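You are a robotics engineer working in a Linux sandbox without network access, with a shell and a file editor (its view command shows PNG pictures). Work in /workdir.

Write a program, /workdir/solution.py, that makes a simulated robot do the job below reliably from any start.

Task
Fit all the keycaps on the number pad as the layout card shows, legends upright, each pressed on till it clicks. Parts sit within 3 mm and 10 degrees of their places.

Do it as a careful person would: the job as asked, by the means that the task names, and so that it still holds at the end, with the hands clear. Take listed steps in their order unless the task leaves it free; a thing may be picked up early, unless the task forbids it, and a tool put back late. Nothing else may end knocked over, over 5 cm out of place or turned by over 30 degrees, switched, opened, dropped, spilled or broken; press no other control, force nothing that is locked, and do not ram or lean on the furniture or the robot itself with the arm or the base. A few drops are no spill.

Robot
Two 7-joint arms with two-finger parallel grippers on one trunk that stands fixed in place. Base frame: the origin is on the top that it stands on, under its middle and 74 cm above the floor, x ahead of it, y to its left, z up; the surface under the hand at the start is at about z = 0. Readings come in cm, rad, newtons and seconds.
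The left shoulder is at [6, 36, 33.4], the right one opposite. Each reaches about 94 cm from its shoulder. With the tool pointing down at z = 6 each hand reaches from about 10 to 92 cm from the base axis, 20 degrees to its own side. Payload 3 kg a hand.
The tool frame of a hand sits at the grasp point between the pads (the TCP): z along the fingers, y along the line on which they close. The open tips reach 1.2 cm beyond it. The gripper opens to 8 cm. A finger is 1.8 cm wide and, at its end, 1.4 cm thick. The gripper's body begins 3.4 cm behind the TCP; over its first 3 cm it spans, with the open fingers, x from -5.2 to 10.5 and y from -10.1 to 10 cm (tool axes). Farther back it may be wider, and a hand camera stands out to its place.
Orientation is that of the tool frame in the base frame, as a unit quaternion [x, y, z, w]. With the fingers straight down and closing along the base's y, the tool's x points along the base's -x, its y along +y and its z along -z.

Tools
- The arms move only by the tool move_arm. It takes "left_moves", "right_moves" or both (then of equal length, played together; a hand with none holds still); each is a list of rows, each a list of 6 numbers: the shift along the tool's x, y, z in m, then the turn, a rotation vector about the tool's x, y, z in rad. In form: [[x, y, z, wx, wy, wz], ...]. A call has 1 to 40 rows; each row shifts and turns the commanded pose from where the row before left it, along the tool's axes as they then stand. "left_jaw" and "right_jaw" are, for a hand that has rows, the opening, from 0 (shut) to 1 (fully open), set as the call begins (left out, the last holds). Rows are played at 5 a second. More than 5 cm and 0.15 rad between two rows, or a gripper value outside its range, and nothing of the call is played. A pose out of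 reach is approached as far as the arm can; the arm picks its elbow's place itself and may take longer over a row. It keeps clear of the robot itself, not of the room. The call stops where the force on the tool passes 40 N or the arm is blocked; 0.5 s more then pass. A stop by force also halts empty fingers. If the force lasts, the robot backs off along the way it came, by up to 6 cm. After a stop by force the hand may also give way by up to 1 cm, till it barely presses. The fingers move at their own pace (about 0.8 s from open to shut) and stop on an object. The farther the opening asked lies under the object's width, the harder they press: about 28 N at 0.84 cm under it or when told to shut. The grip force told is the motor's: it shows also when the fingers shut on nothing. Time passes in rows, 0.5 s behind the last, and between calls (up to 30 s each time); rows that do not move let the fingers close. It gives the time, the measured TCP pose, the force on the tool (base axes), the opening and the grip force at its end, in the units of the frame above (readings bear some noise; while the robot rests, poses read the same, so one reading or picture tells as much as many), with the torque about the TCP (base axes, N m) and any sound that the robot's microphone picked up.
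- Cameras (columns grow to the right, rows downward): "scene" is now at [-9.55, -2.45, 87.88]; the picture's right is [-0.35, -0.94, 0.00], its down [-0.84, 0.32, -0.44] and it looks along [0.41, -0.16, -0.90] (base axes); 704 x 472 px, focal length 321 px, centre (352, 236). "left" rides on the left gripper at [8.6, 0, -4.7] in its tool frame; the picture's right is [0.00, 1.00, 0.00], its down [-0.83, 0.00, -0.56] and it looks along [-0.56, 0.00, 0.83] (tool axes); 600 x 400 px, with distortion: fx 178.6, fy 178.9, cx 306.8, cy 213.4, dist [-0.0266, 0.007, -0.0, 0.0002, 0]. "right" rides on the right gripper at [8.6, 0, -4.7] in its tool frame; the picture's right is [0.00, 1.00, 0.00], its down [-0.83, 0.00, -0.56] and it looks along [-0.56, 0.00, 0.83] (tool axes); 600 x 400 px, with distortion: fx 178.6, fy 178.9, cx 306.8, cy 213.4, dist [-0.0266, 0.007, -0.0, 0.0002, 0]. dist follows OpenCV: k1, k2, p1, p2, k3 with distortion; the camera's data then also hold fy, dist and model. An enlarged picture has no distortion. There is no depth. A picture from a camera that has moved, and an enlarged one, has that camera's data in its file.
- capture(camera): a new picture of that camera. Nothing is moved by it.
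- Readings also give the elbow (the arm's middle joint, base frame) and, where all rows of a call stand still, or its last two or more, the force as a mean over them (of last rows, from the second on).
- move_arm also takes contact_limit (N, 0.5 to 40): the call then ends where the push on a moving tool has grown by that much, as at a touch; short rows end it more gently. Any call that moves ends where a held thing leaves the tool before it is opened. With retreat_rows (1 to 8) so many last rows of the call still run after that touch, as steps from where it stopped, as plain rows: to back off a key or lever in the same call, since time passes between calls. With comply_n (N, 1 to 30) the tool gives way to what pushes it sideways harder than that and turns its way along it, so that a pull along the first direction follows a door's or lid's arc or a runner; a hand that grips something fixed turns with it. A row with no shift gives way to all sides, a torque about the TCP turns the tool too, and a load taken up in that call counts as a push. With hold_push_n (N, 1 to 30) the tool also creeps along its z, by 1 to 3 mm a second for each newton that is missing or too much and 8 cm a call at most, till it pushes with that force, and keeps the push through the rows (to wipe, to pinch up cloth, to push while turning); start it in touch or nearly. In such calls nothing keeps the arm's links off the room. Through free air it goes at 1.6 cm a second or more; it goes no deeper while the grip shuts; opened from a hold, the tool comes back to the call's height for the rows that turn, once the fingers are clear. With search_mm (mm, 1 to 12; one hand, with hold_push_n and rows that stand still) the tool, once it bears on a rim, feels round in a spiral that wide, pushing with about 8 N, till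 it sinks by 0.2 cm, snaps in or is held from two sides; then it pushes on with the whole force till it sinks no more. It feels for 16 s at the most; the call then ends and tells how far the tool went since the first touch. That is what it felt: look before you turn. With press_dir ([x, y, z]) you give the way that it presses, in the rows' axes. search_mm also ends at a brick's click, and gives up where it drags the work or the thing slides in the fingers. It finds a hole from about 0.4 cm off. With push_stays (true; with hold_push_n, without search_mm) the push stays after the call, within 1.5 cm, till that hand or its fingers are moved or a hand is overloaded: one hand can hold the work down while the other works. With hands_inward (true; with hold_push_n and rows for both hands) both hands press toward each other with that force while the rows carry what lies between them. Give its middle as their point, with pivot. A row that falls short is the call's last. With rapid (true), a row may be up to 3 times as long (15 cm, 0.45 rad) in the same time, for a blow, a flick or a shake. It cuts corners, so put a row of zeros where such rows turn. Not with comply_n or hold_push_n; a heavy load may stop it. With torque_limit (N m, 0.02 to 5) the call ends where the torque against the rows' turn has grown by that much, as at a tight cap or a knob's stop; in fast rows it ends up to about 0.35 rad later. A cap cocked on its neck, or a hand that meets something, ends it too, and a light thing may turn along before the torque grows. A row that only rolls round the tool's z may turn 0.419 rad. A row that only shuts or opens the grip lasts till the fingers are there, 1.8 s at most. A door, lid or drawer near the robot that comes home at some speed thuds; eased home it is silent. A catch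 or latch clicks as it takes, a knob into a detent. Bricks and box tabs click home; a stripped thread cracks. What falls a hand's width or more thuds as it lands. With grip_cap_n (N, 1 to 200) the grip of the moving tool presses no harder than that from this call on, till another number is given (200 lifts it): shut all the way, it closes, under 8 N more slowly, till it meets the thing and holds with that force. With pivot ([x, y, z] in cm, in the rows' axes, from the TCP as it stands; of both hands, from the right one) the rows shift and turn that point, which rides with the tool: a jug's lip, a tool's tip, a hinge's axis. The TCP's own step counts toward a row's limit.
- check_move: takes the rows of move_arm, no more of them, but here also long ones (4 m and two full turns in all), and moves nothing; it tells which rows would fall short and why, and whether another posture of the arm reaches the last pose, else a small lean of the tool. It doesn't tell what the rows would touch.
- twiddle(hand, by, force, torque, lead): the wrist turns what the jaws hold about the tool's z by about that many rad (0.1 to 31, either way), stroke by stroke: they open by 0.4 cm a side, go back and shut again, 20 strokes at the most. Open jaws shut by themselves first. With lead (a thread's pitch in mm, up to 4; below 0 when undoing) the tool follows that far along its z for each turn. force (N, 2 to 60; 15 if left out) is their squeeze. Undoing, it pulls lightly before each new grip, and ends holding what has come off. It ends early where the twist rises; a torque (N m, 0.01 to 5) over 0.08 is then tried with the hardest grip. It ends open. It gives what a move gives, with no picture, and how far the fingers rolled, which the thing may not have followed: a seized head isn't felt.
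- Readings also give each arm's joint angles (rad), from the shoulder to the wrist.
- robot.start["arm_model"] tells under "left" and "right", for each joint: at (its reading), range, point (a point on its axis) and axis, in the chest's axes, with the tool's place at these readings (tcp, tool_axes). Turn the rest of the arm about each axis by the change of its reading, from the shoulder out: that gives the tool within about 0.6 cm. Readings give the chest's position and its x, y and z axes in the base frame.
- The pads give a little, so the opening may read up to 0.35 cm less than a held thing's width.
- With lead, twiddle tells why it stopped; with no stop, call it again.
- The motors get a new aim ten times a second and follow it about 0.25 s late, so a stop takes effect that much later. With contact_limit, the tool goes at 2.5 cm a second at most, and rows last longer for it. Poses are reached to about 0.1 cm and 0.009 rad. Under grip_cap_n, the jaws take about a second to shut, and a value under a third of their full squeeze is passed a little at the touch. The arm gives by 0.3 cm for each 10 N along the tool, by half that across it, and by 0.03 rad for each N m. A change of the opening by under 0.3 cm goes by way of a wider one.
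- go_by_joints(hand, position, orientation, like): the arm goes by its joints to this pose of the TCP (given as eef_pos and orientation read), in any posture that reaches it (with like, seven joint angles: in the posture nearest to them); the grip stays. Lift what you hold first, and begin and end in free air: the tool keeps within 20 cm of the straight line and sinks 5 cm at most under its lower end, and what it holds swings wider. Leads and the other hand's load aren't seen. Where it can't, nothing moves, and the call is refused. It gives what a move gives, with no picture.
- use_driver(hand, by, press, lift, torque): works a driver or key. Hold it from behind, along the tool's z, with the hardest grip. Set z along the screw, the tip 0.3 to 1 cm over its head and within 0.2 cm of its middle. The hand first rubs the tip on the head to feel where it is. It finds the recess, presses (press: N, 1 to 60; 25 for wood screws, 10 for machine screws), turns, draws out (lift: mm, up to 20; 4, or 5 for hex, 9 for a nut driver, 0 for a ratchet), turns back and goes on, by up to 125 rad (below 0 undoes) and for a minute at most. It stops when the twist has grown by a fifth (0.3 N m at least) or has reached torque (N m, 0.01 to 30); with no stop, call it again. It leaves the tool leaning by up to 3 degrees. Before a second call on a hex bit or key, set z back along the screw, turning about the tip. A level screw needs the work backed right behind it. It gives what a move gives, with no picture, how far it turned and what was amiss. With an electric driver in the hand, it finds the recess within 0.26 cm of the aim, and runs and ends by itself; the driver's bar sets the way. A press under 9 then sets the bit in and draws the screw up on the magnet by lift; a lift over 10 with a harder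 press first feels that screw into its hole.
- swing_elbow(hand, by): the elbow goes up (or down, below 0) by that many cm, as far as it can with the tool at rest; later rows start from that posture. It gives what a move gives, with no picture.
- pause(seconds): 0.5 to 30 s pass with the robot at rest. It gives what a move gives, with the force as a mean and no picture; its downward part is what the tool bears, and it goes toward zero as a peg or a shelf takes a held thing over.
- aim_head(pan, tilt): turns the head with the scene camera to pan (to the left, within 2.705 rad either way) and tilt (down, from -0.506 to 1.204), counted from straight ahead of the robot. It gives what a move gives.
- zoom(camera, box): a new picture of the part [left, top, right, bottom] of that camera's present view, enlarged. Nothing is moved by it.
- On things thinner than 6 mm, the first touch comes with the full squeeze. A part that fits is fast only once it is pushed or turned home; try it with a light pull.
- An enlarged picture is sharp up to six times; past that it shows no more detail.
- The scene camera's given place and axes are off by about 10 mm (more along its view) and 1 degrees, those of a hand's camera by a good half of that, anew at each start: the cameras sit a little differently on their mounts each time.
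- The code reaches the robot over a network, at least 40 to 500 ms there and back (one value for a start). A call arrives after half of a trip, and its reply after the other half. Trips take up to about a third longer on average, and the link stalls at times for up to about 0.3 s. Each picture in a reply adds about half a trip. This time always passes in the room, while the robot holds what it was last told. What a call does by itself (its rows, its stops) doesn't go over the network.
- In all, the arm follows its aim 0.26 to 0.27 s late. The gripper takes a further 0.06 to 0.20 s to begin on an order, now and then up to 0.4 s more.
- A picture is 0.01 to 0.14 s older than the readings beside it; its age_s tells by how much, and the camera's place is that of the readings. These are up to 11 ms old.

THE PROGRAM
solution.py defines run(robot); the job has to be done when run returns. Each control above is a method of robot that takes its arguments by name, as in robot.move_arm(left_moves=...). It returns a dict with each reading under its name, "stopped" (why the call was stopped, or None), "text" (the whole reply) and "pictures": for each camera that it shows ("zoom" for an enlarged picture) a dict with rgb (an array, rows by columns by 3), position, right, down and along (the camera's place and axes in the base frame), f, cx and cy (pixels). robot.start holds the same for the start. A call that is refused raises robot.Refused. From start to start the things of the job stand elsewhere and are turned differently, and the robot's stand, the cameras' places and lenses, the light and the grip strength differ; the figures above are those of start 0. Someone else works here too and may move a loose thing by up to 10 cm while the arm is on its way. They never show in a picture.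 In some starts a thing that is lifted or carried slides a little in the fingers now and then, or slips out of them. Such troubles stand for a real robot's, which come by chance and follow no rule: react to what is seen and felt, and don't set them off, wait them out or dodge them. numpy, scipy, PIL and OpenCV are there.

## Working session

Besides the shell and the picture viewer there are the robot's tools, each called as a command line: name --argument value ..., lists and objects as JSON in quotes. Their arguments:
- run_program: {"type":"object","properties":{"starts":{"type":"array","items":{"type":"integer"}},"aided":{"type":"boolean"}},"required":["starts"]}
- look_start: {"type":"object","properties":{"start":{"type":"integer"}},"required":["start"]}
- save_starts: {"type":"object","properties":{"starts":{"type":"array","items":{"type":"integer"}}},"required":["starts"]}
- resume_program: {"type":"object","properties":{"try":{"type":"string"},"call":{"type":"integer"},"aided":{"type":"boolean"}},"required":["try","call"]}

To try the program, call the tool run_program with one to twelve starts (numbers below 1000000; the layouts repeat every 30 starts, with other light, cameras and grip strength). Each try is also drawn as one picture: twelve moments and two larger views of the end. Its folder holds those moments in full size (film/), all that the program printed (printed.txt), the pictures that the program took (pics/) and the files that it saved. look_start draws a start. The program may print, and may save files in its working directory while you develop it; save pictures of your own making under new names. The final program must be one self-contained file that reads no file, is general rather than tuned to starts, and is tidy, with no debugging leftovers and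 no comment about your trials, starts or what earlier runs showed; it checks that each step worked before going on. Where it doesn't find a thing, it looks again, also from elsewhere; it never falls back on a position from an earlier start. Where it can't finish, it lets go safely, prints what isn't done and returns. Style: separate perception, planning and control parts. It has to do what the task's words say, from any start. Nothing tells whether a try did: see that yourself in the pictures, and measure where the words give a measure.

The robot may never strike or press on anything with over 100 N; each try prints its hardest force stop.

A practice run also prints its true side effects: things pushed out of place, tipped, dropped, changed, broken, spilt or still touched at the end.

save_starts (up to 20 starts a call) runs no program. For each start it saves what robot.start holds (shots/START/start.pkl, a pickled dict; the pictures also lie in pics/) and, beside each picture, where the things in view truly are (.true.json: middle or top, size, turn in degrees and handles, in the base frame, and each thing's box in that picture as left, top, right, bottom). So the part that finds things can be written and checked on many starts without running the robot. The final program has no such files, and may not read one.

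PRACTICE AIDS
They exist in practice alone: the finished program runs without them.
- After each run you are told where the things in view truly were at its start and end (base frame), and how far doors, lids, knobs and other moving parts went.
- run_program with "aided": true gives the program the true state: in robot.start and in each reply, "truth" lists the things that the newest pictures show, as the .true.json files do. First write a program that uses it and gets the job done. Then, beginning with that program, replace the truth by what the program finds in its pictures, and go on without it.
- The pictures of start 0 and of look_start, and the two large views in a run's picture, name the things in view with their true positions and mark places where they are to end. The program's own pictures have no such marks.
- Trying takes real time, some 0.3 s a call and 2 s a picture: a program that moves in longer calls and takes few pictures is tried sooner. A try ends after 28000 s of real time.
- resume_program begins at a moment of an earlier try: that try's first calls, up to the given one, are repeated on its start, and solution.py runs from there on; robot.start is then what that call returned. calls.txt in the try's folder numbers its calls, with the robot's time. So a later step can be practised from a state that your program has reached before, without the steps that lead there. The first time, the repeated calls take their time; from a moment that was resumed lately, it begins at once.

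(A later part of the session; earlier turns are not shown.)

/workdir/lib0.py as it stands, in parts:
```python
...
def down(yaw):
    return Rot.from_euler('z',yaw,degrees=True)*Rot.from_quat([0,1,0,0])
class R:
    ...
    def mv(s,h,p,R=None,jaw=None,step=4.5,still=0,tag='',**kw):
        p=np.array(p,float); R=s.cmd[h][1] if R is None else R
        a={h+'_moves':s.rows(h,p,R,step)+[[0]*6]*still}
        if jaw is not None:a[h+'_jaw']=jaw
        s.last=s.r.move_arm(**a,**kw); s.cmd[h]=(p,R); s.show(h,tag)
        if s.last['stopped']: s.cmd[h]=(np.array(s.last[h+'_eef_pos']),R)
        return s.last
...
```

run_program --starts '[1]' --aided true

```text
start 1: the program ran to its end; ended at 107 s after 77 calls; force stops 0; side effects: none; picture: runs/012_start1/film.png
truly, at the start (base frame, cm): number pad middle [27.8, 3.5, 1.1], turned -90.0 degrees; num lock keycap middle [16.2, 23.0, 0.6], turned 180.0 degrees; slash keycap middle [11.3, 6.8, 0.6], turned -29.0 degrees; star keycap middle [42.4, -7.9, 0.6], turned 83.0 degrees; minus keycap middle [38.9, -0.9, 0.6], turned 103.0 degrees; seven keycap middle [32.1, -19.5, 1.0], turned 179.0 degrees; eight keycap middle [43.0, 12.8, 0.6], turned 95.0 degrees; nine keycap middle [33.4, 12.6, 1.0], turned -59.0 degrees; plus keycap middle [32.6, -9.1, 1.0], turned -85.0 degrees; four keycap middle [35.0, -30.5, 0.6], turned -173.0 degrees; five keycap middle [15.6, 12.4, 0.6], turned -148.0 degrees; six keycap middle [38.3, 6.9, 0.6], turned -85.0 degrees; one keycap middle [7.6, 13.8, 0.6], turned -14.0 degrees; two keycap middle [14.8, -3.8, 0.6], turned -56.0 degrees; three keycap middle [43.9, 26.3, 0.6], turned 169.0 degrees; enter keycap middle [35.6, 17.1, 1.0], turned 110.0 degrees
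truly, at the end (base frame, cm): number pad middle [27.8, 3.5, 1.1], turned -90.0 degrees; num lock keycap middle [16.2, 23.0, 0.6], turned 180.0 degrees; slash keycap middle [11.3, 6.8, 0.6], turned -29.0 degrees; star keycap middle [42.4, -7.9, 0.6], turned 83.0 degrees; minus keycap middle [38.9, -0.9, 0.6], turned 103.0 degrees; seven keycap middle [32.1, -19.5, 1.0], turned 179.0 degrees; eight keycap middle [43.0, 12.8, 0.6], turned 95.0 degrees; plus keycap middle [32.6, -9.1, 1.0], turned -85.0 degrees; four keycap middle [35.0, -30.5, 0.6], turned -173.0 degrees; five keycap middle [15.6, 12.4, 0.6], turned -148.0 degrees; six keycap middle [35.0, 4.8, 0.8], turned 179.0 degrees; one keycap middle [7.6, 13.8, 0.6], turned -14.0 degrees; two keycap middle [14.8, -3.8, 0.6], turned -56.0 degrees; three keycap middle [43.9, 26.3, 0.6], turned 169.0 degrees; enter keycap middle [35.6, 17.1, 1.0], turned 110.0 degrees; zero keycap middle [22.8, -13.2, 1.0], turned -94.0 degrees
0.8 -0.8 -0.83 5 0 0 1.97 (1.97, 1.44, 3.5, 1.0) (5.98, 1.4, 5.6, [38.2, 6.8, 4.5], 9) ok
0.8 -0.6 -0.57 5 0 0 1.98 (2.04, 1.39, 4.8, 2.2) (5.9, 1.37, 4.7, [38.0, 6.8, 4.3], 9) ok
0.8 -0.5 -0.53 5 0 0 2.03 (2.08, 1.37, 4.5, 1.7) (3.51, 0.7, 0.2) LOST
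0.8 -0.4 -0.4 5 0 0 1.98 (2.04, 1.37, 5.3, 3.0) (3.49, 0.0, 0.8) LOST
0.8 -0.2 -0.28 5 0 0 2.04 (2.11, 1.38, 5.0, 1.7) (3.38, 0.01, 0.1) LOST
0.8 0.1 0.08 5 0 0 1.96 (2.01, 1.41, 5.1, 2.1) (3.37, 0.0, 16.7) LOST
0.8 0.2 0.15 5 0 0 2.01 (2.05, 1.4, 5.3, 2.5) (3.19, 0.01, 16.4) LOST
0.8 0.3 0.28 5 0 0 2.06 (2.08, 1.38, 5.5, 0.9) (5.98, 1.38, 5.1, [38.1, 6.5, 4.5], 1) ok
0.8 0.4 0.39 5 0 0 2.04 (2.03, 1.39, 5.3, 0.1) (6.16, 1.39, 6.1, [38.2, 6.4, 4.7], 0) ok
tilted
```

View /workdir/pics/m.png

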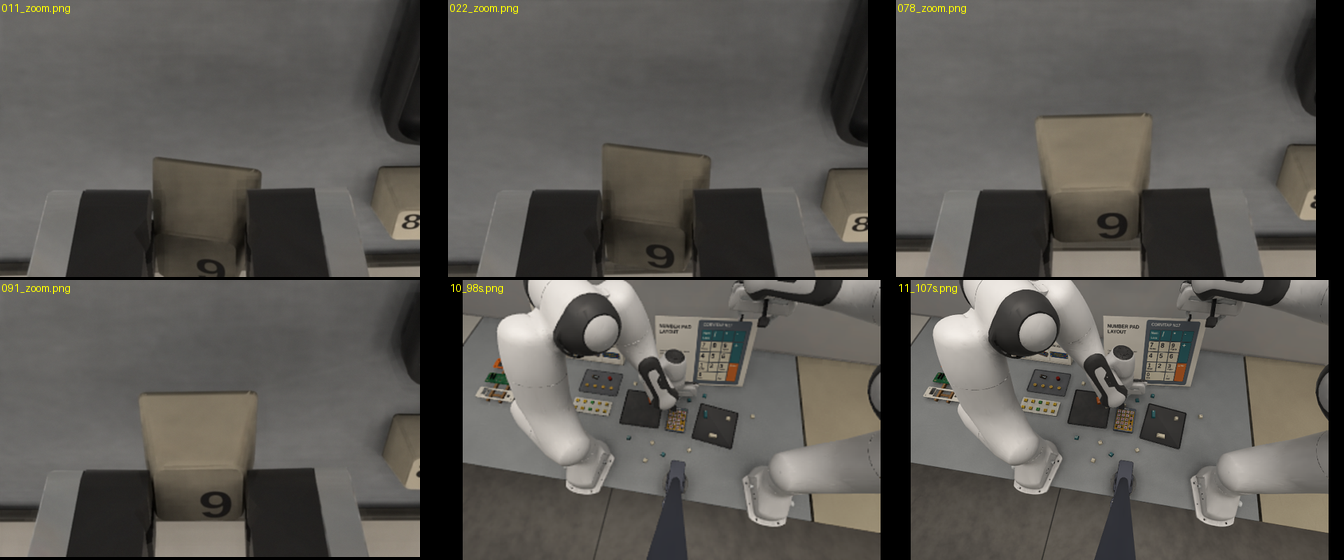

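```bash
cd /workdir; cat lib0.py > solution.py; cat >> solution.py <<'EOF'
import json
def run(robot):
    r=R(robot); h='left'
    R.show=lambda s,h,tag='':None
    rng=np.random.default_rng(int(robot.start['pictures']['scene']['f']*10))
    p=r.cmd[h][0]; r.mv(h,[p[0],p[1],36]); r.mv(h,[30,8,36]); r.mv(h,[36,5,10],down(0),jaw=.35)
    q=r.cmd['right'][0]; r.mv('right',[q[0],q[1],36]); r.mv('right',[35,-45,36])
    names=['six keycap','minus keycap']
    def get(n):
        return ([t for t in r.last['truth'] if t['name']==n]+[None])[0]
    f=open('log.jsonl','w')
    for i in range(24):
        n=names[(i//12)%len(names)]
        t=get(n)
        if t is None or t['tilt']>5 or abs(t['centre'][0]-38.5)>2:
            names.remove(n)
            if not names: break
            continue
        tip=rng.uniform(.55,.95); dx=rng.uniform(-.7,.7); cap=float(rng.choice([2,4,7,12])); pitch=float(rng.choice([0,0,0,-12,12]))
        x,y,_=t['centre']; yaw=(t['yaw']+45)%90-45-90*((i//6)%2)
        Rr=down(yaw)*Rot.from_euler('y',pitch,degrees=True)
        p=np.array([x,y,tip])+Rr.apply([-dx,0,-1.2])
        r.mv(h,p+[0,0,1.8],Rr,step=2,jaw=.35)
        r.mv(h,p,step=.4)
        r.mv(h,r.cmd[h][0]+.7*(p-r.last[h+'_eef_pos']))
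        L0=r.last
        L=r.mv(h,r.cmd[h][0],jaw=0,still=3,grip_cap_n=cap)
        rel=Rr.inv().apply(np.array([x,y,1.15])-L[h+'_eef_pos']).round(2).tolist()
        d=dict(name=n,cap=cap,pitch=pitch,k=int(round((t['yaw']+90-yaw)/90))%4,tyaw=yaw,rel=rel,z0=L0[h+'_eef_pos'][2],z1=L[h+'_eef_pos'][2],o1=L[h+'_opening'],g1=L[h+'_gripper_force'],F=L[h+'_wrist_force']); c=r.cmd[h][0]
        L=r.mv(h,c+[0,0,3],step=1,still=2)
        t2=get(n)
        d.update(lost=bool(L['stopped']),o2=L[h+'_opening'],g2=L[h+'_gripper_force'],t2=t2,p2=L[h+'_eef_pos'])
        if not L['stopped']:
            r.mv(h,c+[0,0,.15],step=.7)
            d['Fput']=r.last[h+'_wrist_force']
            r.mv(h,r.cmd[h][0],jaw=.35,still=2)
            d['t3']=get(n)
        r.mv(h,r.cmd[h][0]*[1,1,0]+[0,0,4],jaw=.35,step=1.5)
        d['t4']=get(n); d['t0']=t
        f.write(json.dumps(d)+'\n'); f.flush()
EOF
```

```text
(no output)
```

run_program --starts '[1,31,61,91,121,151,181,211,241,271]' --aided true

```text
start 1: the program ran to its end; ended at 250 s after 165 calls; force stops 0; side effects: none; picture: runs/013_start1/film.png
truly, at the start (base frame, cm): number pad middle [27.8, 3.5, 1.1], turned -90.0 degrees; num lock keycap middle [16.2, 23.0, 0.6], turned 180.0 degrees; slash keycap middle [11.3, 6.8, 0.6], turned -29.0 degrees; star keycap middle [42.4, -7.9, 0.6], turned 83.0 degrees; minus keycap middle [38.9, -0.9, 0.6], turned 103.0 degrees; seven keycap middle [32.1, -19.5, 1.0], turned 179.0 degrees; eight keycap middle [43.0, 12.8, 0.6], turned 95.0 degrees; nine keycap middle [33.4, 12.6, 1.0], turned -59.0 degrees; plus keycap middle [32.6, -9.1, 1.0], turned -85.0 degrees; four keycap middle [35.0, -30.5, 0.6], turned -173.0 degrees; five keycap middle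 [15.6, 12.4, 0.6], turned -148.0 degrees; six keycap middle [38.3, 6.9, 0.6], turned -85.0 degrees; one keycap middle [7.6, 13.8, 0.6], turned -14.0 degrees; two keycap middle [14.8, -3.8, 0.6], turned -56.0 degrees; three keycap middle [43.9, 26.3, 0.6], turned 169.0 degrees; enter keycap middle [35.6, 17.1, 1.0], turned 110.0 degrees
truly, at the end (base frame, cm): number pad middle [27.8, 3.5, 1.1], turned -90.0 degrees; num lock keycap middle [16.2, 23.0, 0.6], turned 180.0 degrees; slash keycap middle [11.3, 6.8, 0.6], turned -29.0 degrees; star keycap middle [42.4, -7.9, 0.6], turned 83.0 degrees; minus keycap middle [39.3, -1.2, 0.6], turned 95.0 degrees; seven keycap middle [32.1, -19.5, 1.0], turned 179.0 degrees; eight keycap middle [43.0, 12.8, 0.6], turned 95.0 degrees; nine keycap middle [33.4, 12.6, 1.0], turned -59.0 degrees; plus keycap middle [32.6, -9.1, 1.0], turned -85.0 degrees; four keycap middle [35.0, -30.5, 0.6], turned -173.0 degrees; five keycap middle [15.6, 12.4, 0.6], turned -148.0 degrees; six keycap middle [43.3, 2.3, 0.6], turned -85.0 degrees; one keycap middle [7.6, 13.8, 0.6], turned -14.0 degrees; two keycap middle [14.8, -3.8, 0.6], turned -56.0 degrees; three keycap middle [43.9, 26.3, 0.6], turned 169.0 degrees; enter keycap middle [35.6, 17.1, 1.0], turned 110.0 degrees

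start 31: the program ran to its end; ended at 280 s after 155 calls; force stops 0; side effects: none; picture: runs/013_start31/film.png
truly, at the start (base frame, cm): number pad middle [27.8, 3.5, 1.1], turned -90.0 degrees; num lock keycap middle [16.2, 23.0, 0.6], turned 180.0 degrees; slash keycap middle [11.3, 6.8, 0.6], turned -29.0 degrees; star keycap middle [42.4, -7.9, 0.6], turned 83.0 degrees; minus keycap middle [38.9, -0.9, 0.6], turned 103.0 degrees; seven keycap middle [32.1, -19.5, 1.0], turned 179.0 degrees; eight keycap middle [43.0, 12.8, 0.6], turned 95.0 degrees; nine keycap middle [33.4, 12.6, 1.0], turned -59.0 degrees; plus keycap middle [32.6, -9.1, 1.0], turned -85.0 degrees; four keycap middle [35.0, -30.5, 0.6], turned -173.0 degrees; five keycap middle [15.6, 12.4, 0.6], turned -148.0 degrees; six keycap middle [38.3, 6.9, 0.6], turned -85.0 degrees; one keycap middle [7.6, 13.8, 0.6], turned -14.0 degrees; two keycap middle [14.8, -3.8, 0.6], turned -56.0 degrees; three keycap middle [43.9, 26.3, 0.6], turned 169.0 degrees; enter keycap middle [35.6, 17.1, 1.0], turned 110.0 degrees
truly, at the end (base frame, cm): number pad middle [27.8, 3.5, 1.1], turned -90.0 degrees; num lock keycap middle [16.2, 23.0, 0.6], turned 180.0 degrees; slash keycap middle [11.3, 6.8, 0.6], turned -29.0 degrees; star keycap middle [42.4, -7.9, 0.6], turned 83.0 degrees; minus keycap middle [39.4, -0.8, 0.6], turned 100.0 degrees; seven keycap middle [32.1, -19.5, 1.0], turned 179.0 degrees; plus keycap middle [32.6, -9.1, 1.0], turned -85.0 degrees; four keycap middle [35.0, -30.5, 0.6], turned -173.0 degrees; five keycap middle [15.6, 12.4, 0.6], turned -148.0 degrees; one keycap middle [7.6, 13.8, 0.6], turned -14.0 degrees; two keycap middle [14.8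, -3.8, 0.6], turned -56.0 degrees; three keycap middle [43.9, 26.3, 0.6], turned 169.0 degrees; zero keycap middle [22.8, -13.2, 1.0], turned -94.0 degrees; stem middle [28.4, 0.6, 2.4], slid to -0.0 (shut 0.0, open 0.4); stem middle [24.5, 0.6, 2.4], slid to -0.0 (shut 0.0, open 0.4); stem middle [23.6, 5.4, 2.4], slid to -0.0 (shut 0.0, open 0.4)
truly, parts that move: stem slides from 0 (shut) to 4 (open) mm: -0 at the start, -0 to -0 on the way, -0 at the end

start 61: the program ran to its end; ended at 249 s after 169 calls; force stops 0; side effects: none; picture: runs/013_start61/film.png
truly, at the start (base frame, cm): number pad middle [27.8, 3.5, 1.1], turned -90.0 degrees; num lock keycap middle [16.2, 23.0, 0.6], turned -180.0 degrees; slash keycap middle [11.3, 6.8, 0.6], turned -29.0 degrees; star keycap middle [42.4, -7.9, 0.6], turned 83.0 degrees; minus keycap middle [38.9, -0.9, 0.6], turned 103.0 degrees; seven keycap middle [32.1, -19.5, 1.0], turned 179.0 degrees; eight keycap middle [43.0, 12.8, 0.6], turned 95.0 degrees; nine keycap middle [33.4, 12.6, 1.0], turned -59.0 degrees; plus keycap middle [32.6, -9.1, 1.0], turned -85.0 degrees; four keycap middle [35.0, -30.5, 0.6], turned -173.0 degrees; five keycap middle [15.6, 12.4, 0.6], turned -148.0 degrees; six keycap middle [38.3, 6.9, 0.6], turned -85.0 degrees; one keycap middle [7.6, 13.8, 0.6], turned -14.0 degrees; two keycap middle [14.8, -3.8, 0.6], turned -56.0 degrees; three keycap middle [43.9, 26.3, 0.6], turned 169.0 degrees; enter keycap middle [35.6, 17.1, 1.0], turned 110.0 degrees
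truly, at the end (base frame, cm): number pad middle [27.8, 3.5, 1.1], turned -90.0 degrees; num lock keycap middle [16.2, 23.0, 0.6], turned -180.0 degrees; slash keycap middle [11.3, 6.8, 0.6], turned -29.0 degrees; star keycap middle [42.4, -7.9, 0.6], turned 83.0 degrees; minus keycap middle [42.0, -4.9, 0.6], turned 103.0 degrees; seven keycap middle [32.1, -19.5, 1.0], turned 179.0 degrees; eight keycap middle [43.0, 12.8, 0.6], turned 95.0 degrees; nine keycap middle [33.4, 12.6, 1.0], turned -59.0 degrees; plus keycap middle [32.6, -9.1, 1.0], turned -85.0 degrees; four keycap middle [35.0, -30.5, 0.6], turned -173.0 degrees; five keycap middle [15.6, 12.4, 0.6], turned -148.0 degrees; six keycap middle [38.6, 7.6, 0.6], turned -85.0 degrees; one keycap middle [7.6, 13.8, 0.6], turned -14.0 degrees; two keycap middle [14.8, -3.8, 0.6], turned -56.0 degrees; three keycap middle [43.9, 26.3, 0.6], turned 169.0 degrees; enter keycap middle [35.6, 17.1, 1.0], turned 110.0 degrees

start 91: the program ran to its end; ended at 276 s after 169 calls; force stops 0; side effects: none; picture: runs/013_start91/film.png
truly, at the start (base frame, cm): number pad middle [27.8, 3.5, 1.1], turned -90.0 degrees; num lock keycap middle [16.2, 23.0, 0.6], turned 180.0 degrees; slash keycap middle [11.3, 6.8, 0.6], turned -29.0 degrees; star keycap middle [42.4, -7.9, 0.6], turned 83.0 degrees; minus keycap middle [38.9, -0.9, 0.6], turned 103.0 degrees; seven keycap middle [32.1, -19.5, 1.0], turned 179.0 degrees; eight keycap middle [43.0, 12.8, 0.6], turned 95.0 degrees; nine keycap middle [33.4, 12.6, 1.0], turned -59.0 degrees; plus keycap middle [32.6, -9.1, 1.0], turned -85.0 degrees; four keycap middle [35.0, -30.5, 0.6], turned -173.0 degrees; five keycap middle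 [15.6, 12.4, 0.6], turned -148.0 degrees; six keycap middle [38.3, 6.9, 0.6], turned -85.0 degrees; one keycap middle [7.6, 13.8, 0.6], turned -14.0 degrees; two keycap middle [14.8, -3.8, 0.6], turned -56.0 degrees; three keycap middle [43.9, 26.3, 0.6], turned 169.0 degrees; enter keycap middle [35.6, 17.1, 1.0], turned 110.0 degrees
truly, at the end (base frame, cm): number pad middle [27.8, 3.5, 1.1], turned -90.0 degrees; num lock keycap middle [16.2, 23.0, 0.6], turned 180.0 degrees; slash keycap middle [11.3, 6.8, 0.6], turned -29.0 degrees; star keycap middle [42.4, -7.9, 0.6], turned 83.0 degrees; minus keycap middle [39.8, -0.6, 0.6], turned 104.0 degrees; seven keycap middle [32.1, -19.5, 1.0], turned 179.0 degrees; eight keycap middle [43.0, 12.8, 0.6], turned 95.0 degrees; nine keycap middle [33.4, 12.6, 1.0], turned -59.0 degrees; plus keycap middle [32.6, -9.1, 1.0], turned -85.0 degrees; four keycap middle [35.0, -30.5, 0.6], turned -173.0 degrees; five keycap middle [15.6, 12.4, 0.6], turned -148.0 degrees; six keycap middle [38.7, 6.8, 0.6], turned -85.0 degrees; one keycap middle [7.6, 13.8, 0.6], turned -14.0 degrees; two keycap middle [14.8, -3.8, 0.6], turned -56.0 degrees; three keycap middle [43.9, 26.3, 0.6], turned 169.0 degrees; enter keycap middle [35.6, 17.1, 1.0], turned 110.0 degrees

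start 121: the program ran to its end; ended at 106 s after 71 calls; force stops 0; side effects: none; picture: runs/013_start121/film.png
truly, at the start (base frame, cm): number pad middle [27.8, 3.5, 1.1], turned -90.0 degrees; num lock keycap middle [16.2, 23.0, 0.6], turned -180.0 degrees; slash keycap middle [11.3, 6.8, 0.6], turned -29.0 degrees; star keycap middle [42.4, -7.9, 0.6], turned 83.0 degrees; minus keycap middle [38.9, -0.9, 0.6], turned 103.0 degrees; seven keycap middle [32.1, -19.5, 1.0], turned 179.0 degrees; eight keycap middle [43.0, 12.8, 0.6], turned 95.0 degrees; nine keycap middle [33.4, 12.6, 1.0], turned -59.0 degrees; plus keycap middle [32.6, -9.1, 1.0], turned -85.0 degrees; four keycap middle [35.0, -30.5, 0.6], turned -173.0 degrees; five keycap middle [15.6, 12.4, 0.6], turned -148.0 degrees; six keycap middle [38.3, 6.9, 0.6], turned -85.0 degrees; one keycap middle [7.6, 13.8, 0.6], turned -14.0 degrees; two keycap middle [14.8, -3.8, 0.6], turned -56.0 degrees; three keycap middle [43.9, 26.3, 0.6], turned 169.0 degrees; enter keycap middle [35.6, 17.1, 1.0], turned 110.0 degrees
truly, at the end (base frame, cm): number pad middle [27.8, 3.5, 1.1], turned -90.0 degrees; num lock keycap middle [16.2, 23.0, 0.6], turned -180.0 degrees; slash keycap middle [11.3, 6.8, 0.6], turned -29.0 degrees; star keycap middle [42.4, -7.9, 0.6], turned 83.0 degrees; minus keycap middle [38.1, -1.1, 0.8], turned 97.0 degrees; seven keycap middle [32.1, -19.5, 1.0], turned 179.0 degrees; nine keycap middle [33.4, 12.6, 1.0], turned -59.0 degrees; plus keycap middle [32.6, -9.1, 1.0], turned -85.0 degrees; four keycap middle [35.0, -30.5, 0.6], turned -173.0 degrees; five keycap middle [15.6, 12.4, 0.6], turned -148.0 degrees; one keycap middle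 [7.6, 13.8, 0.6], turned -14.0 degrees; two keycap middle [14.8, -3.8, 0.6], turned -56.0 degrees; three keycap middle [43.9, 26.3, 0.6], turned 169.0 degrees; enter keycap middle [35.6, 17.1, 1.0], turned 110.0 degrees; zero keycap middle [22.8, -13.2, 1.0], turned -94.0 degrees; stem middle [28.4, 0.6, 2.4], slid to -0.0 (shut 0.0, open 0.4)
truly, parts that move: stem slides from 0 (shut) to 4 (open) mm: -0 at the start, -0 to -0 on the way, -0 at the end

start 151: the program ran to its end; ended at 257 s after 167 calls; force stops 0; side effects: none; picture: runs/013_start151/film.png
truly, at the start (base frame, cm): number pad middle [27.8, 3.5, 1.1], turned -90.0 degrees; num lock keycap middle [16.2, 23.0, 0.6], turned -180.0 degrees; slash keycap middle [11.3, 6.8, 0.6], turned -29.0 degrees; star keycap middle [42.4, -7.9, 0.6], turned 83.0 degrees; minus keycap middle [38.9, -0.9, 0.6], turned 103.0 degrees; seven keycap middle [32.1, -19.5, 1.0], turned 179.0 degrees; eight keycap middle [43.0, 12.8, 0.6], turned 95.0 degrees; nine keycap middle [33.4, 12.6, 1.0], turned -59.0 degrees; plus keycap middle [32.6, -9.1, 1.0], turned -85.0 degrees; four keycap middle [35.0, -30.5, 0.6], turned -173.0 degrees; five keycap middle [15.6, 12.4, 0.6], turned -148.0 degrees; six keycap middle [38.3, 6.9, 0.6], turned -85.0 degrees; one keycap middle [7.6, 13.8, 0.6], turned -14.0 degrees; two keycap middle [14.8, -3.8, 0.6], turned -56.0 degrees; three keycap middle [43.9, 26.3, 0.6], turned 169.0 degrees; enter keycap middle [35.6, 17.1, 1.0], turned 110.0 degrees
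truly, at the end (base frame, cm): number pad middle [27.8, 3.5, 1.1], turned -90.0 degrees; num lock keycap middle [16.2, 23.0, 0.6], turned -180.0 degrees; slash keycap middle [11.3, 6.8, 0.6], turned -29.0 degrees; star keycap middle [42.4, -7.9, 0.6], turned 83.0 degrees; minus keycap middle [39.2, -0.9, 0.6], turned 102.0 degrees; seven keycap middle [32.1, -19.5, 1.0], turned 179.0 degrees; eight keycap middle [43.0, 12.8, 0.6], turned 95.0 degrees; plus keycap middle [32.6, -9.1, 1.0], turned -85.0 degrees; four keycap middle [35.0, -30.5, 0.6], turned -173.0 degrees; five keycap middle [15.6, 12.4, 0.6], turned -148.0 degrees; six keycap middle [38.6, 7.3, 0.6], turned -88.0 degrees; one keycap middle [7.6, 13.8, 0.6], turned -14.0 degrees; two keycap middle [14.8, -3.8, 0.6], turned -56.0 degrees; three keycap middle [43.9, 26.3, 0.6], turned 169.0 degrees; zero keycap middle [22.8, -13.2, 1.0], turned -94.0 degrees; stem middle [28.4, 0.6, 2.4], slid to -0.0 (shut 0.0, open 0.4)
truly, parts that move: stem slides from 0 (shut) to 4 (open) mm: -0 at the start, -0 to -0 on the way, -0 at the end

start 181: the program ran to its end; ended at 280 s after 159 calls; force stops 1, the hardest at 40 N; side effects: none; picture: runs/013_start181/film.png
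truly, at the start (base frame, cm): number pad middle [27.8, 3.5, 1.1], turned -90.0 degrees; star keycap middle [42.4, -7.9, 0.6], turned 83.0 degrees; minus keycap middle [38.9, -0.9, 0.6], turned 103.0 degrees; plus keycap middle [32.6, -9.1, 1.0], turned -85.0 degrees; enter keycap middle [35.6, 17.1, 1.0], turned 110.0 degrees; zero keycap middle [22.8, -13.2, 1.0], turned -94.0 degrees; layout card middle [57.6, -3.7, 13.3], turned -84.0 degrees; leaflet middle [63.2, 56.0, 13.3], turned -90.0 degrees; plug-in controller middle [44.2, 46.5, 1.0], turned -12.0 degrees; parts tray middle [41.8, 43.0, 0.5], turned -90.0 degrees; cap tray middle [28.0, -14.1, 0.5], turned -98.0 degrees; cap tray middle [31.1, 20.0, 0.5], turned -89.0 degrees
truly, at the end (base frame, cm): number pad middle [27.8, 3.5, 1.1], turned -90.0 degrees; star keycap middle [42.4, -7.9, 0.6], turned 83.0 degrees; minus keycap middle [38.2, -1.3, 0.6], turned 105.0 degrees; seven keycap middle [32.1, -19.5, 1.0], turned 179.0 degrees; plus keycap middle [32.6, -9.1, 1.0], turned -85.0 degrees; four keycap middle [35.0, -30.5, 0.6], turned -173.0 degrees; six keycap middle [38.3, 6.9, 0.6], turned -85.0 degrees; two keycap middle [14.8, -3.8, 0.6], turned -56.0 degrees; zero keycap middle [22.8, -13.2, 1.0], turned -94.0 degrees; stem middle [28.4, 0.6, 2.4], slid to -0.0 (shut 0.0, open 0.4); stem middle [24.5, 0.6, 2.4], slid to -0.0 (shut 0.0, open 0.4); stem middle [23.6, 5.4, 2.4], slid to -0.0 (shut 0.0, open 0.4); cap tray middle [28.0, -14.1, 0.5], turned -98.0 degrees; layout card middle [57.6, -3.7, 13.3], turned -84.0 degrees; cap tray middle [31.1, 20.0, 0.5], turned -89.0 degrees; parts tray middle [41.8, 43.0, 0.5], turned -90.0 degrees
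truly, parts that move: stem slides from 0 (shut) to 4 (open) mm: -0 at the start, -0 to -0 on the way, -0 at the end

start 211: the program ran to its end; ended at 294 s after 177 calls; force stops 0; side effects: none; picture: runs/013_start211/film.png
truly, at the start (base frame, cm): number pad middle [27.8, 3.5, 1.1], turned -90.0 degrees; num lock keycap middle [16.2, 23.0, 0.6], turned -180.0 degrees; slash keycap middle [11.3, 6.8, 0.6], turned -29.0 degrees; star keycap middle [42.4, -7.9, 0.6], turned 83.0 degrees; minus keycap middle [38.9, -0.9, 0.6], turned 103.0 degrees; seven keycap middle [32.1, -19.5, 1.0], turned 179.0 degrees; eight keycap middle [43.0, 12.8, 0.6], turned 95.0 degrees; nine keycap middle [33.4, 12.6, 1.0], turned -59.0 degrees; plus keycap middle [32.6, -9.1, 1.0], turned -85.0 degrees; four keycap middle [35.0, -30.5, 0.6], turned -173.0 degrees; five keycap middle [15.6, 12.4, 0.6], turned -148.0 degrees; six keycap middle [38.3, 6.9, 0.6], turned -85.0 degrees; one keycap middle [7.6, 13.8, 0.6], turned -14.0 degrees; two keycap middle [14.8, -3.8, 0.6], turned -56.0 degrees; three keycap middle [43.9, 26.3, 0.6], turned 169.0 degrees; enter keycap middle [35.6, 17.1, 1.0], turned 110.0 degrees
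truly, at the end (base frame, cm): number pad middle [27.8, 3.5, 1.1], turned -90.0 degrees; num lock keycap middle [16.2, 23.0, 0.6], turned -180.0 degrees; slash keycap middle [11.3, 6.8, 0.6], turned -29.0 degrees; star keycap middle [42.4, -7.9, 0.6], turned 83.0 degrees; minus keycap middle [38.8, -1.1, 0.6], turned 104.0 degrees; seven keycap middle [32.1, -19.5, 1.0], turned 179.0 degrees; eight keycap middle [43.0, 12.8, 0.6], turned 95.0 degrees; nine keycap middle [33.4, 12.6, 1.0], turned -59.0 degrees; plus keycap middle [32.6, -9.1, 1.0], turned -85.0 degrees; four keycap middle [35.0, -30.5, 0.6], turned -173.0 degrees; five keycap middle [15.6, 12.4, 0.6], turned -148.0 degrees; six keycap middle [37.8, 6.3, 0.6], turned -82.0 degrees; one keycap middle [7.6, 13.8, 0.6], turned -14.0 degrees; two keycap middle [14.8, -3.8, 0.6], turned -56.0 degrees; three keycap middle [43.9, 26.3, 0.6], turned 169.0 degrees; enter keycap middle [35.6, 17.1, 1.0], turned 110.0 degrees

start 241: the program ran to its end; ended at 248 s after 165 calls; force stops 0; side effects: none; picture: runs/013_start241/film.png
truly, at the start (base frame, cm): number pad middle [27.8, 3.5, 1.1], turned -90.0 degrees; num lock keycap middle [16.2, 23.0, 0.6], turned -180.0 degrees; slash keycap middle [11.3, 6.8, 0.6], turned -29.0 degrees; star keycap middle [42.4, -7.9, 0.6], turned 83.0 degrees; minus keycap middle [38.9, -0.9, 0.6], turned 103.0 degrees; seven keycap middle [32.1, -19.5, 1.0], turned 179.0 degrees; eight keycap middle [43.0, 12.8, 0.6], turned 95.0 degrees; nine keycap middle [33.4, 12.6, 1.0], turned -59.0 degrees; plus keycap middle [32.6, -9.1, 1.0], turned -85.0 degrees; four keycap middle [35.0, -30.5, 0.6], turned -173.0 degrees; five keycap middle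 [15.6, 12.4, 0.6], turned -148.0 degrees; six keycap middle [38.3, 6.9, 0.6], turned -85.0 degrees; one keycap middle [7.6, 13.8, 0.6], turned -14.0 degrees; two keycap middle [14.8, -3.8, 0.6], turned -56.0 degrees; three keycap middle [43.9, 26.3, 0.6], turned 169.0 degrees; enter keycap middle [35.6, 17.1, 1.0], turned 110.0 degrees
truly, at the end (base frame, cm): number pad middle [27.8, 3.5, 1.1], turned -90.0 degrees; num lock keycap middle [16.2, 23.0, 0.6], turned -180.0 degrees; slash keycap middle [11.3, 6.8, 0.6], turned -29.0 degrees; star keycap middle [42.4, -7.9, 0.6], turned 83.0 degrees; minus keycap middle [38.9, -0.7, 0.6], turned 106.0 degrees; seven keycap middle [32.1, -19.5, 1.0], turned 179.0 degrees; eight keycap middle [43.0, 12.8, 0.6], turned 95.0 degrees; nine keycap middle [33.4, 12.6, 1.0], turned -59.0 degrees; plus keycap middle [32.6, -9.1, 1.0], turned -85.0 degrees; four keycap middle [35.0, -30.5, 0.6], turned -173.0 degrees; five keycap middle [15.6, 12.4, 0.6], turned -148.0 degrees; six keycap middle [38.3, 7.4, 0.6], turned -88.0 degrees; one keycap middle [7.6, 13.8, 0.6], turned -14.0 degrees; two keycap middle [14.8, -3.8, 0.6], turned -56.0 degrees; three keycap middle [43.9, 26.3, 0.6], turned 169.0 degrees; enter keycap middle [35.6, 17.1, 1.0], turned 110.0 degrees

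start 271: the program ran to its end; ended at 291 s after 171 calls; force stops 0; side effects: none; picture: runs/013_start271/film.png
truly, at the start (base frame, cm): number pad middle [27.8, 3.5, 1.1], turned -90.0 degrees; num lock keycap middle [16.2, 23.0, 0.6], turned -180.0 degrees; slash keycap middle [11.3, 6.8, 0.6], turned -29.0 degrees; star keycap middle [42.4, -7.9, 0.6], turned 83.0 degrees; minus keycap middle [38.9, -0.9, 0.6], turned 103.0 degrees; seven keycap middle [32.1, -19.5, 1.0], turned 179.0 degrees; eight keycap middle [43.0, 12.8, 0.6], turned 95.0 degrees; nine keycap middle [33.4, 12.6, 1.0], turned -59.0 degrees; plus keycap middle [32.6, -9.1, 1.0], turned -85.0 degrees; four keycap middle [35.0, -30.5, 0.6], turned -173.0 degrees; five keycap middle [15.6, 12.4, 0.6], turned -148.0 degrees; six keycap middle [38.3, 6.9, 0.6], turned -85.0 degrees; one keycap middle [7.6, 13.8, 0.6], turned -14.0 degrees; two keycap middle [14.8, -3.8, 0.6], turned -56.0 degrees; enter keycap middle [35.6, 17.1, 1.0], turned 110.0 degrees; zero keycap middle [22.8, -13.2, 1.0], turned -94.0 degrees
truly, at the end (base frame, cm): number pad middle [27.8, 3.5, 1.1], turned -90.0 degrees; num lock keycap middle [16.2, 23.0, 0.6], turned -180.0 degrees; slash keycap middle [11.3, 6.8, 0.6], turned -29.0 degrees; star keycap middle [42.4, -7.9, 0.6], turned 83.0 degrees; minus keycap middle [39.0, -0.9, 0.6], turned 103.0 degrees; seven keycap middle [32.1, -19.5, 1.0], turned 179.0 degrees; nine keycap middle [33.4, 12.6, 1.0], turned -59.0 degrees; plus keycap middle [32.6, -9.1, 1.0], turned -85.0 degrees; four keycap middle [35.0, -30.5, 0.6], turned -173.0 degrees; five keycap middle [15.6, 12.4, 0.6], turned -148.0 degrees; one keycap middle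 [7.6, 13.8, 0.6], turned -14.0 degrees; two keycap middle [14.8, -3.8, 0.6], turned -56.0 degrees; enter keycap middle [35.6, 17.1, 1.0], turned 110.0 degrees; zero keycap middle [22.8, -13.2, 1.0], turned -94.0 degrees; stem middle [28.4, 0.6, 2.4], slid to -0.0 (shut 0.0, open 0.4); stem middle [24.5, 0.6, 2.4], slid to -0.0 (shut 0.0, open 0.4)
truly, parts that move: stem slides from 0 (shut) to 4 (open) mm: -0 at the start, -0 to -0 on the way, -0 at the end
```

```bash
cd /workdir; cat > an1.py <<'EOF'
import json,glob,sys
R=[]
for f in glob.glob(f'runs/{sys.argv[1]}_*/log.jsonl'):
    for l in open(f):
        d=json.loads(l); d['s']=f.split('/')[1][9:]; R.append(d)
def code(d):
    if d['lost'] or d['o2']<1: return 'x'
    t=d['t2']
    return '?' if t is None else ('O' if t['tilt']<=2 else 't%d'%t['tilt'])
for pitch in sorted({d['pitch'] for d in R}):
    print('pitch',pitch)
    for d in sorted([d for d in R if d['pitch']==pitch],key=lambda d:d['rel'][0]):
        bad=d['t4'] and (d['t4']['tilt']>5 or abs(d['t4']['centre'][0]-d['t0']['centre'][0])+abs(d['t4']['centre'][1]-d['t0']['centre'][1])>1)
        print(f"{d['rel'][0]:5.2f} d{1.2-d['rel'][2]:.2f} k{d['k']}{d['name'][0]} F{d['cap']:<2.0f} {code(d)}{' FLUNG'+d['s'] if bad else ''}",end=' | ')
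    print()
EOF
python3 an1.py 013; head -12 runs/013_start181/calls.txt; ls -l --time-style=full-iso -d runs/013* | cut -c30-
```

```text
pitch -12.0
-0.75 d0.36 k2m F4  x | -0.74 d0.39 k3m F7  x | -0.71 d0.51 k1s F2  x | -0.67 d0.30 k2m F12 x | -0.65 d0.19 k2m F12 x | -0.60 d0.31 k2m F7  x | -0.51 d0.42 k1s F4  x | -0.41 d0.31 k2m F4  x | -0.37 d0.28 k2m F12 x | -0.33 d0.12 k0s F12 x | -0.33 d0.41 k2m F2  x | -0.27 d0.13 k0s F4  x | -0.26 d0.41 k3m F12 x | -0.26 d0.38 k1s F7  x | -0.18 d0.08 k0s F12 x | -0.16 d0.15 k1s F7  x | -0.13 d-0.04 k0s F2  x | -0.08 d0.14 k1s F12 x | -0.02 d0.39 k2m F7  x |  0.01 d0.31 k0s F7  x |  0.05 d0.42 k3m F2  x |  0.06 d0.49 k2m F12 O |  0.07 d0.14 k3m F7  x |  0.10 d0.47 k3m F4  x |  0.12 d0.43 k3m F12 x |  0.15 d0.34 k1s F7  x |  0.17 d0.11 k3m F12 x |  0.19 d0.23 k1s F2  x |  0.20 d0.31 k0s F12 O |  0.25 d0.41 k3m F4  O |  0.36 d0.19 k0s F2  x FLUNG121 |  0.37 d0.30 k1s F12 O |  0.40 d0.50 k0s F12 O |  0.52 d0.45 k0s F2  O |  0.58 d0.54 k0s F4  O |  0.67 d0.39 k3m F12 O | 
pitch 0.0
-0.72 d0.25 k0s F4  t10 | -0.67 d0.18 k0s F4  x | -0.67 d0.22 k0s F4  x | -0.63 d0.49 k3m F2  t11 FLUNG121 | -0.62 d0.26 k3m F7  x | -0.59 d0.63 k2m F2  O | -0.59 d0.35 k3m F12 x | -0.59 d0.53 k3m F7  x | -0.57 d0.41 k3m F2  x | -0.55 d0.36 k2m F4  x | -0.55 d0.53 k3m F2  x | -0.55 d0.58 k1s F4  x | -0.54 d0.38 k3m F12 x | -0.52 d0.33 k3m F7  t9 | -0.52 d0.41 k1s F2  x | -0.52 d0.27 k0s F2  t10 | -0.50 d0.55 k3m F2  O | -0.48 d0.60 k3m F2  t13 | -0.47 d0.21 k0s F12 x | -0.45 d0.36 k2m F12 O | -0.44 d0.29 k0s F7  t10 | -0.43 d0.23 k2m F4  x | -0.43 d-0.04 k3m F2  x | -0.41 d0.34 k3m F4  t10 | -0.41 d0.22 k1s F12 x | -0.41 d0.22 k3m F7  O | -0.40 d0.32 k1s F7  x | -0.39 d0.23 k3m F2  x | -0.39 d0.39 k0s F4  x | -0.38 d0.20 k3m F4  x | -0.35 d0.16 k2m F4  x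 | -0.34 d0.41 k3m F4  x | -0.34 d0.16 k2m F12 x | -0.32 d0.30 k2m F4  O | -0.32 d0.56 k3m F4  t10 | -0.32 d0.36 k2m F12 x | -0.31 d0.29 k2m F2  x | -0.29 d0.43 k1s F12 x | -0.26 d0.09 k1s F12 x | -0.25 d0.52 k3m F4  x | -0.24 d0.33 k2m F2  O | -0.22 d0.21 k1s F2  O | -0.21 d0.50 k0s F12 x | -0.21 d0.49 k3m F2  x | -0.20 d0.30 k0s F4  x | -0.19 d0.38 k2m F4  x | -0.18 d0.21 k0s F4  x | -0.18 d0.35 k1s F4  O | -0.18 d0.31 k3m F12 x | -0.17 d0.16 k1s F4  x | -0.16 d0.61 k2m F4  O | -0.16 d0.35 k3m F4  x | -0.15 d0.39 k0s F2  O | -0.15 d0.07 k2m F12 x | -0.15 d0.55 k0s F2  x FLUNG1 | -0.14 d0.30 k2m F4  x | -0.13 d0.48 k0s F7  x | -0.13 d0.39 k2m F4  x | -0.09 d0.16 k2m F2  x | -0.08 d0.21 k0s F7  x | -0.07 d0.37 k2m F2  x | -0.03 d0.36 k3m F7  x | -0.03 d0.06 k3m F12 x | -0.02 d0.31 k0s F12 x | -0.00 d0.49 k3m F7  x |  0.01 d0.55 k3m F4  x |  0.01 d0.14 k3m F12 x |  0.02 d0.13 k0s F12 x |  0.02 d0.31 k2m F7  x FLUNG61 |  0.05 d0.30 k0s F2  x |  0.06 d0.41 k3m F7  x |  0.07 d0.44 k2m F2  x |  0.07 d0.36 k3m F2  x |  0.08 d0.46 k2m F7  x |  0.09 d0.49 k0s F4  x |  0.10 d0.10 k2m F12 x |  0.11 d0.28 k1s F2  x |  0.13 d0.16 k2m F4  x |  0.13 d0.51 k1s F4  x |  0.15 d0.07 k2m F12 x |  0.16 d0.22 k2m F12 x |  0.16 d0.15 k1s F12 x |  0.16 d0.16 k1s F7  x |  0.17 d0.19 k3m F12 x |  0.18 d0.56 k1s F2  O |  0.18 d0.30 k0s F7  x |  0.19 d0.31 k1s F4  x |  0.19 d0.33 k0s F4  x |  0.19 d0.55 k1s F4  O |  0.20 d0.34 k2m F4  O |  0.20 d0.22 k3m F7  O |  0.20 d0.25 k3m F7  x |  0.21 d0.29 k3m F12 x |  0.22 d0.55 k1s F4  O |  0.23 d0.51 k0s F2  O |  0.24 d0.40 k1s F4  O |  0.24 d0.50 k0s F12 O |  0.25 d0.39 k0s F2  O |  0.25 d0.25 k2m F2  O |  0.26 d0.24 k0s F2  O |  0.27 d0.33 k3m F4  O |  0.27 d0.46 k3m F12 O |  0.28 d0.30 k3m F2  x |  0.28 d0.28 k3m F4  t9 |  0.28 d0.21 k0s F12 x |  0.30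 d0.22 k2m F4  O |  0.32 d0.40 k0s F2  O |  0.32 d0.43 k1s F4  O |  0.34 d0.30 k0s F12 x FLUNG31 |  0.34 d0.20 k2m F2  O |  0.34 d0.50 k2m F2  O |  0.37 d0.37 k1s F12 O |  0.37 d0.64 k3m F7  O |  0.38 d0.35 k3m F7  O |  0.39 d0.22 k0s F4  x |  0.40 d0.34 k1s F12 O |  0.41 d0.59 k1s F4  O |  0.41 d0.54 k1s F7  t8 |  0.41 d0.65 k3m F4  O |  0.41 d0.54 k3m F2  O |  0.43 d0.51 k2m F7  O |  0.44 d0.40 k0s F2  x |  0.44 d0.41 k0s F4  O |  0.44 d0.58 k1s F12 O |  0.46 d0.44 k2m F2  O |  0.48 d0.17 k3m F4  x |  0.49 d0.67 k1s F4  O |  0.51 d0.26 k2m F7  O |  0.51 d0.37 k0s F4  x |  0.51 d0.59 k2m F12 O |  0.52 d0.24 k1s F4  x |  0.53 d0.23 k3m F7  O |  0.55 d0.41 k3m F7  t7 |  0.56 d0.47 k3m F4  O |  0.57 d0.59 k0s F2  O |  0.58 d0.54 k1s F12 t9 |  0.58 d0.60 k3m F2  O |  0.61 d0.48 k0s F2  t12 |  0.61 d0.35 k3m F7  O |  0.62 d0.19 k2m F12 x |  0.63 d-0.01 k2m F7  x |  0.64 d0.34 k3m F12 O |  0.67 d0.42 k0s F2  x |  0.75 d0.43 k1s F7  O | 
pitch 12.0
-0.65 d0.33 k1s F12 O | -0.64 d0.30 k3m F7  O | -0.62 d0.24 k2m F7  O | -0.56 d0.27 k2m F2  O | -0.56 d0.43 k2m F4  O | -0.54 d0.38 k0s F2  O | -0.54 d0.57 k3m F7  O | -0.50 d0.46 k1s F12 O | -0.44 d0.39 k0s F12 O | -0.40 d0.64 k3m F2  O | -0.36 d0.22 k0s F7  O | -0.34 d0.33 k1s F7  O | -0.33 d0.25 k3m F12 O | -0.33 d0.52 k2m F4  O | -0.29 d0.27 k3m F12 O | -0.27 d0.38 k2m F12 O | -0.24 d0.52 k3m F12 O | -0.18 d0.60 k2m F7  O | -0.07 d0.22 k2m F4  x | -0.06 d0.17 k1s F12 x | -0.06 d0.28 k2m F7  x |  0.01 d0.19 k3m F12 x |  0.02 d0.15 k3m F7  x |  0.02 d0.12 k2m F4  x |  0.04 d0.19 k3m F2  x |  0.06 d0.35 k2m F12 x |  0.10 d0.50 k2m F7  x |  0.16 d0.22 k1s F2  x |  0.21 d0.25 k2m F7  x |  0.22 d0.28 k3m F12 x |  0.29 d0.30 k3m F7  x |  0.29 d0.24 k3m F7  x |  0.34 d0.42 k2m F12 x |  0.34 d0.11 k2m F7  x |  0.35 d0.07 k1s F4  x |  0.40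 d0.51 k3m F2  x |  0.41 d0.34 k3m F7  x |  0.66 d0.36 k0s F7  x |  0.70 d0.18 k0s F7  x |  0.70 d0.21 k0s F12 x |  0.73 d0.26 k2m F7  x |  0.74 d0.46 k3m F4  x | 
1 1.3 s move_arm
2 4.0 s move_arm
3 6.1 s move_arm
4 7.6 s move_arm
5 9.7 s move_arm
6 11.5 s move_arm
7 13.4 s move_arm
8 14.4 s move_arm
9 18.0 s move_arm
10 19.9 s move_arm
11 21.8 s move_arm
12 23.5 s move_arm
 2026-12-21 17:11:54.679860848 +0000 runs/013_start1
 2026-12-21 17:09:30.055855863 +0000 runs/013_start121
 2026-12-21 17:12:24.511861876 +0000 runs/013_start151
 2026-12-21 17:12:21.143861760 +0000 runs/013_start181
 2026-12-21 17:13:03.891863233 +0000 runs/013_start211
 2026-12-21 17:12:21.115861759 +0000 runs/013_start241
 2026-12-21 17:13:30.287864143 +0000 runs/013_start271
 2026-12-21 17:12:33.203862175 +0000 runs/013_start31
 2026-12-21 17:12:37.035862308 +0000 runs/013_start61
 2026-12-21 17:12:29.103862034 +0000 runs/013_start91
```

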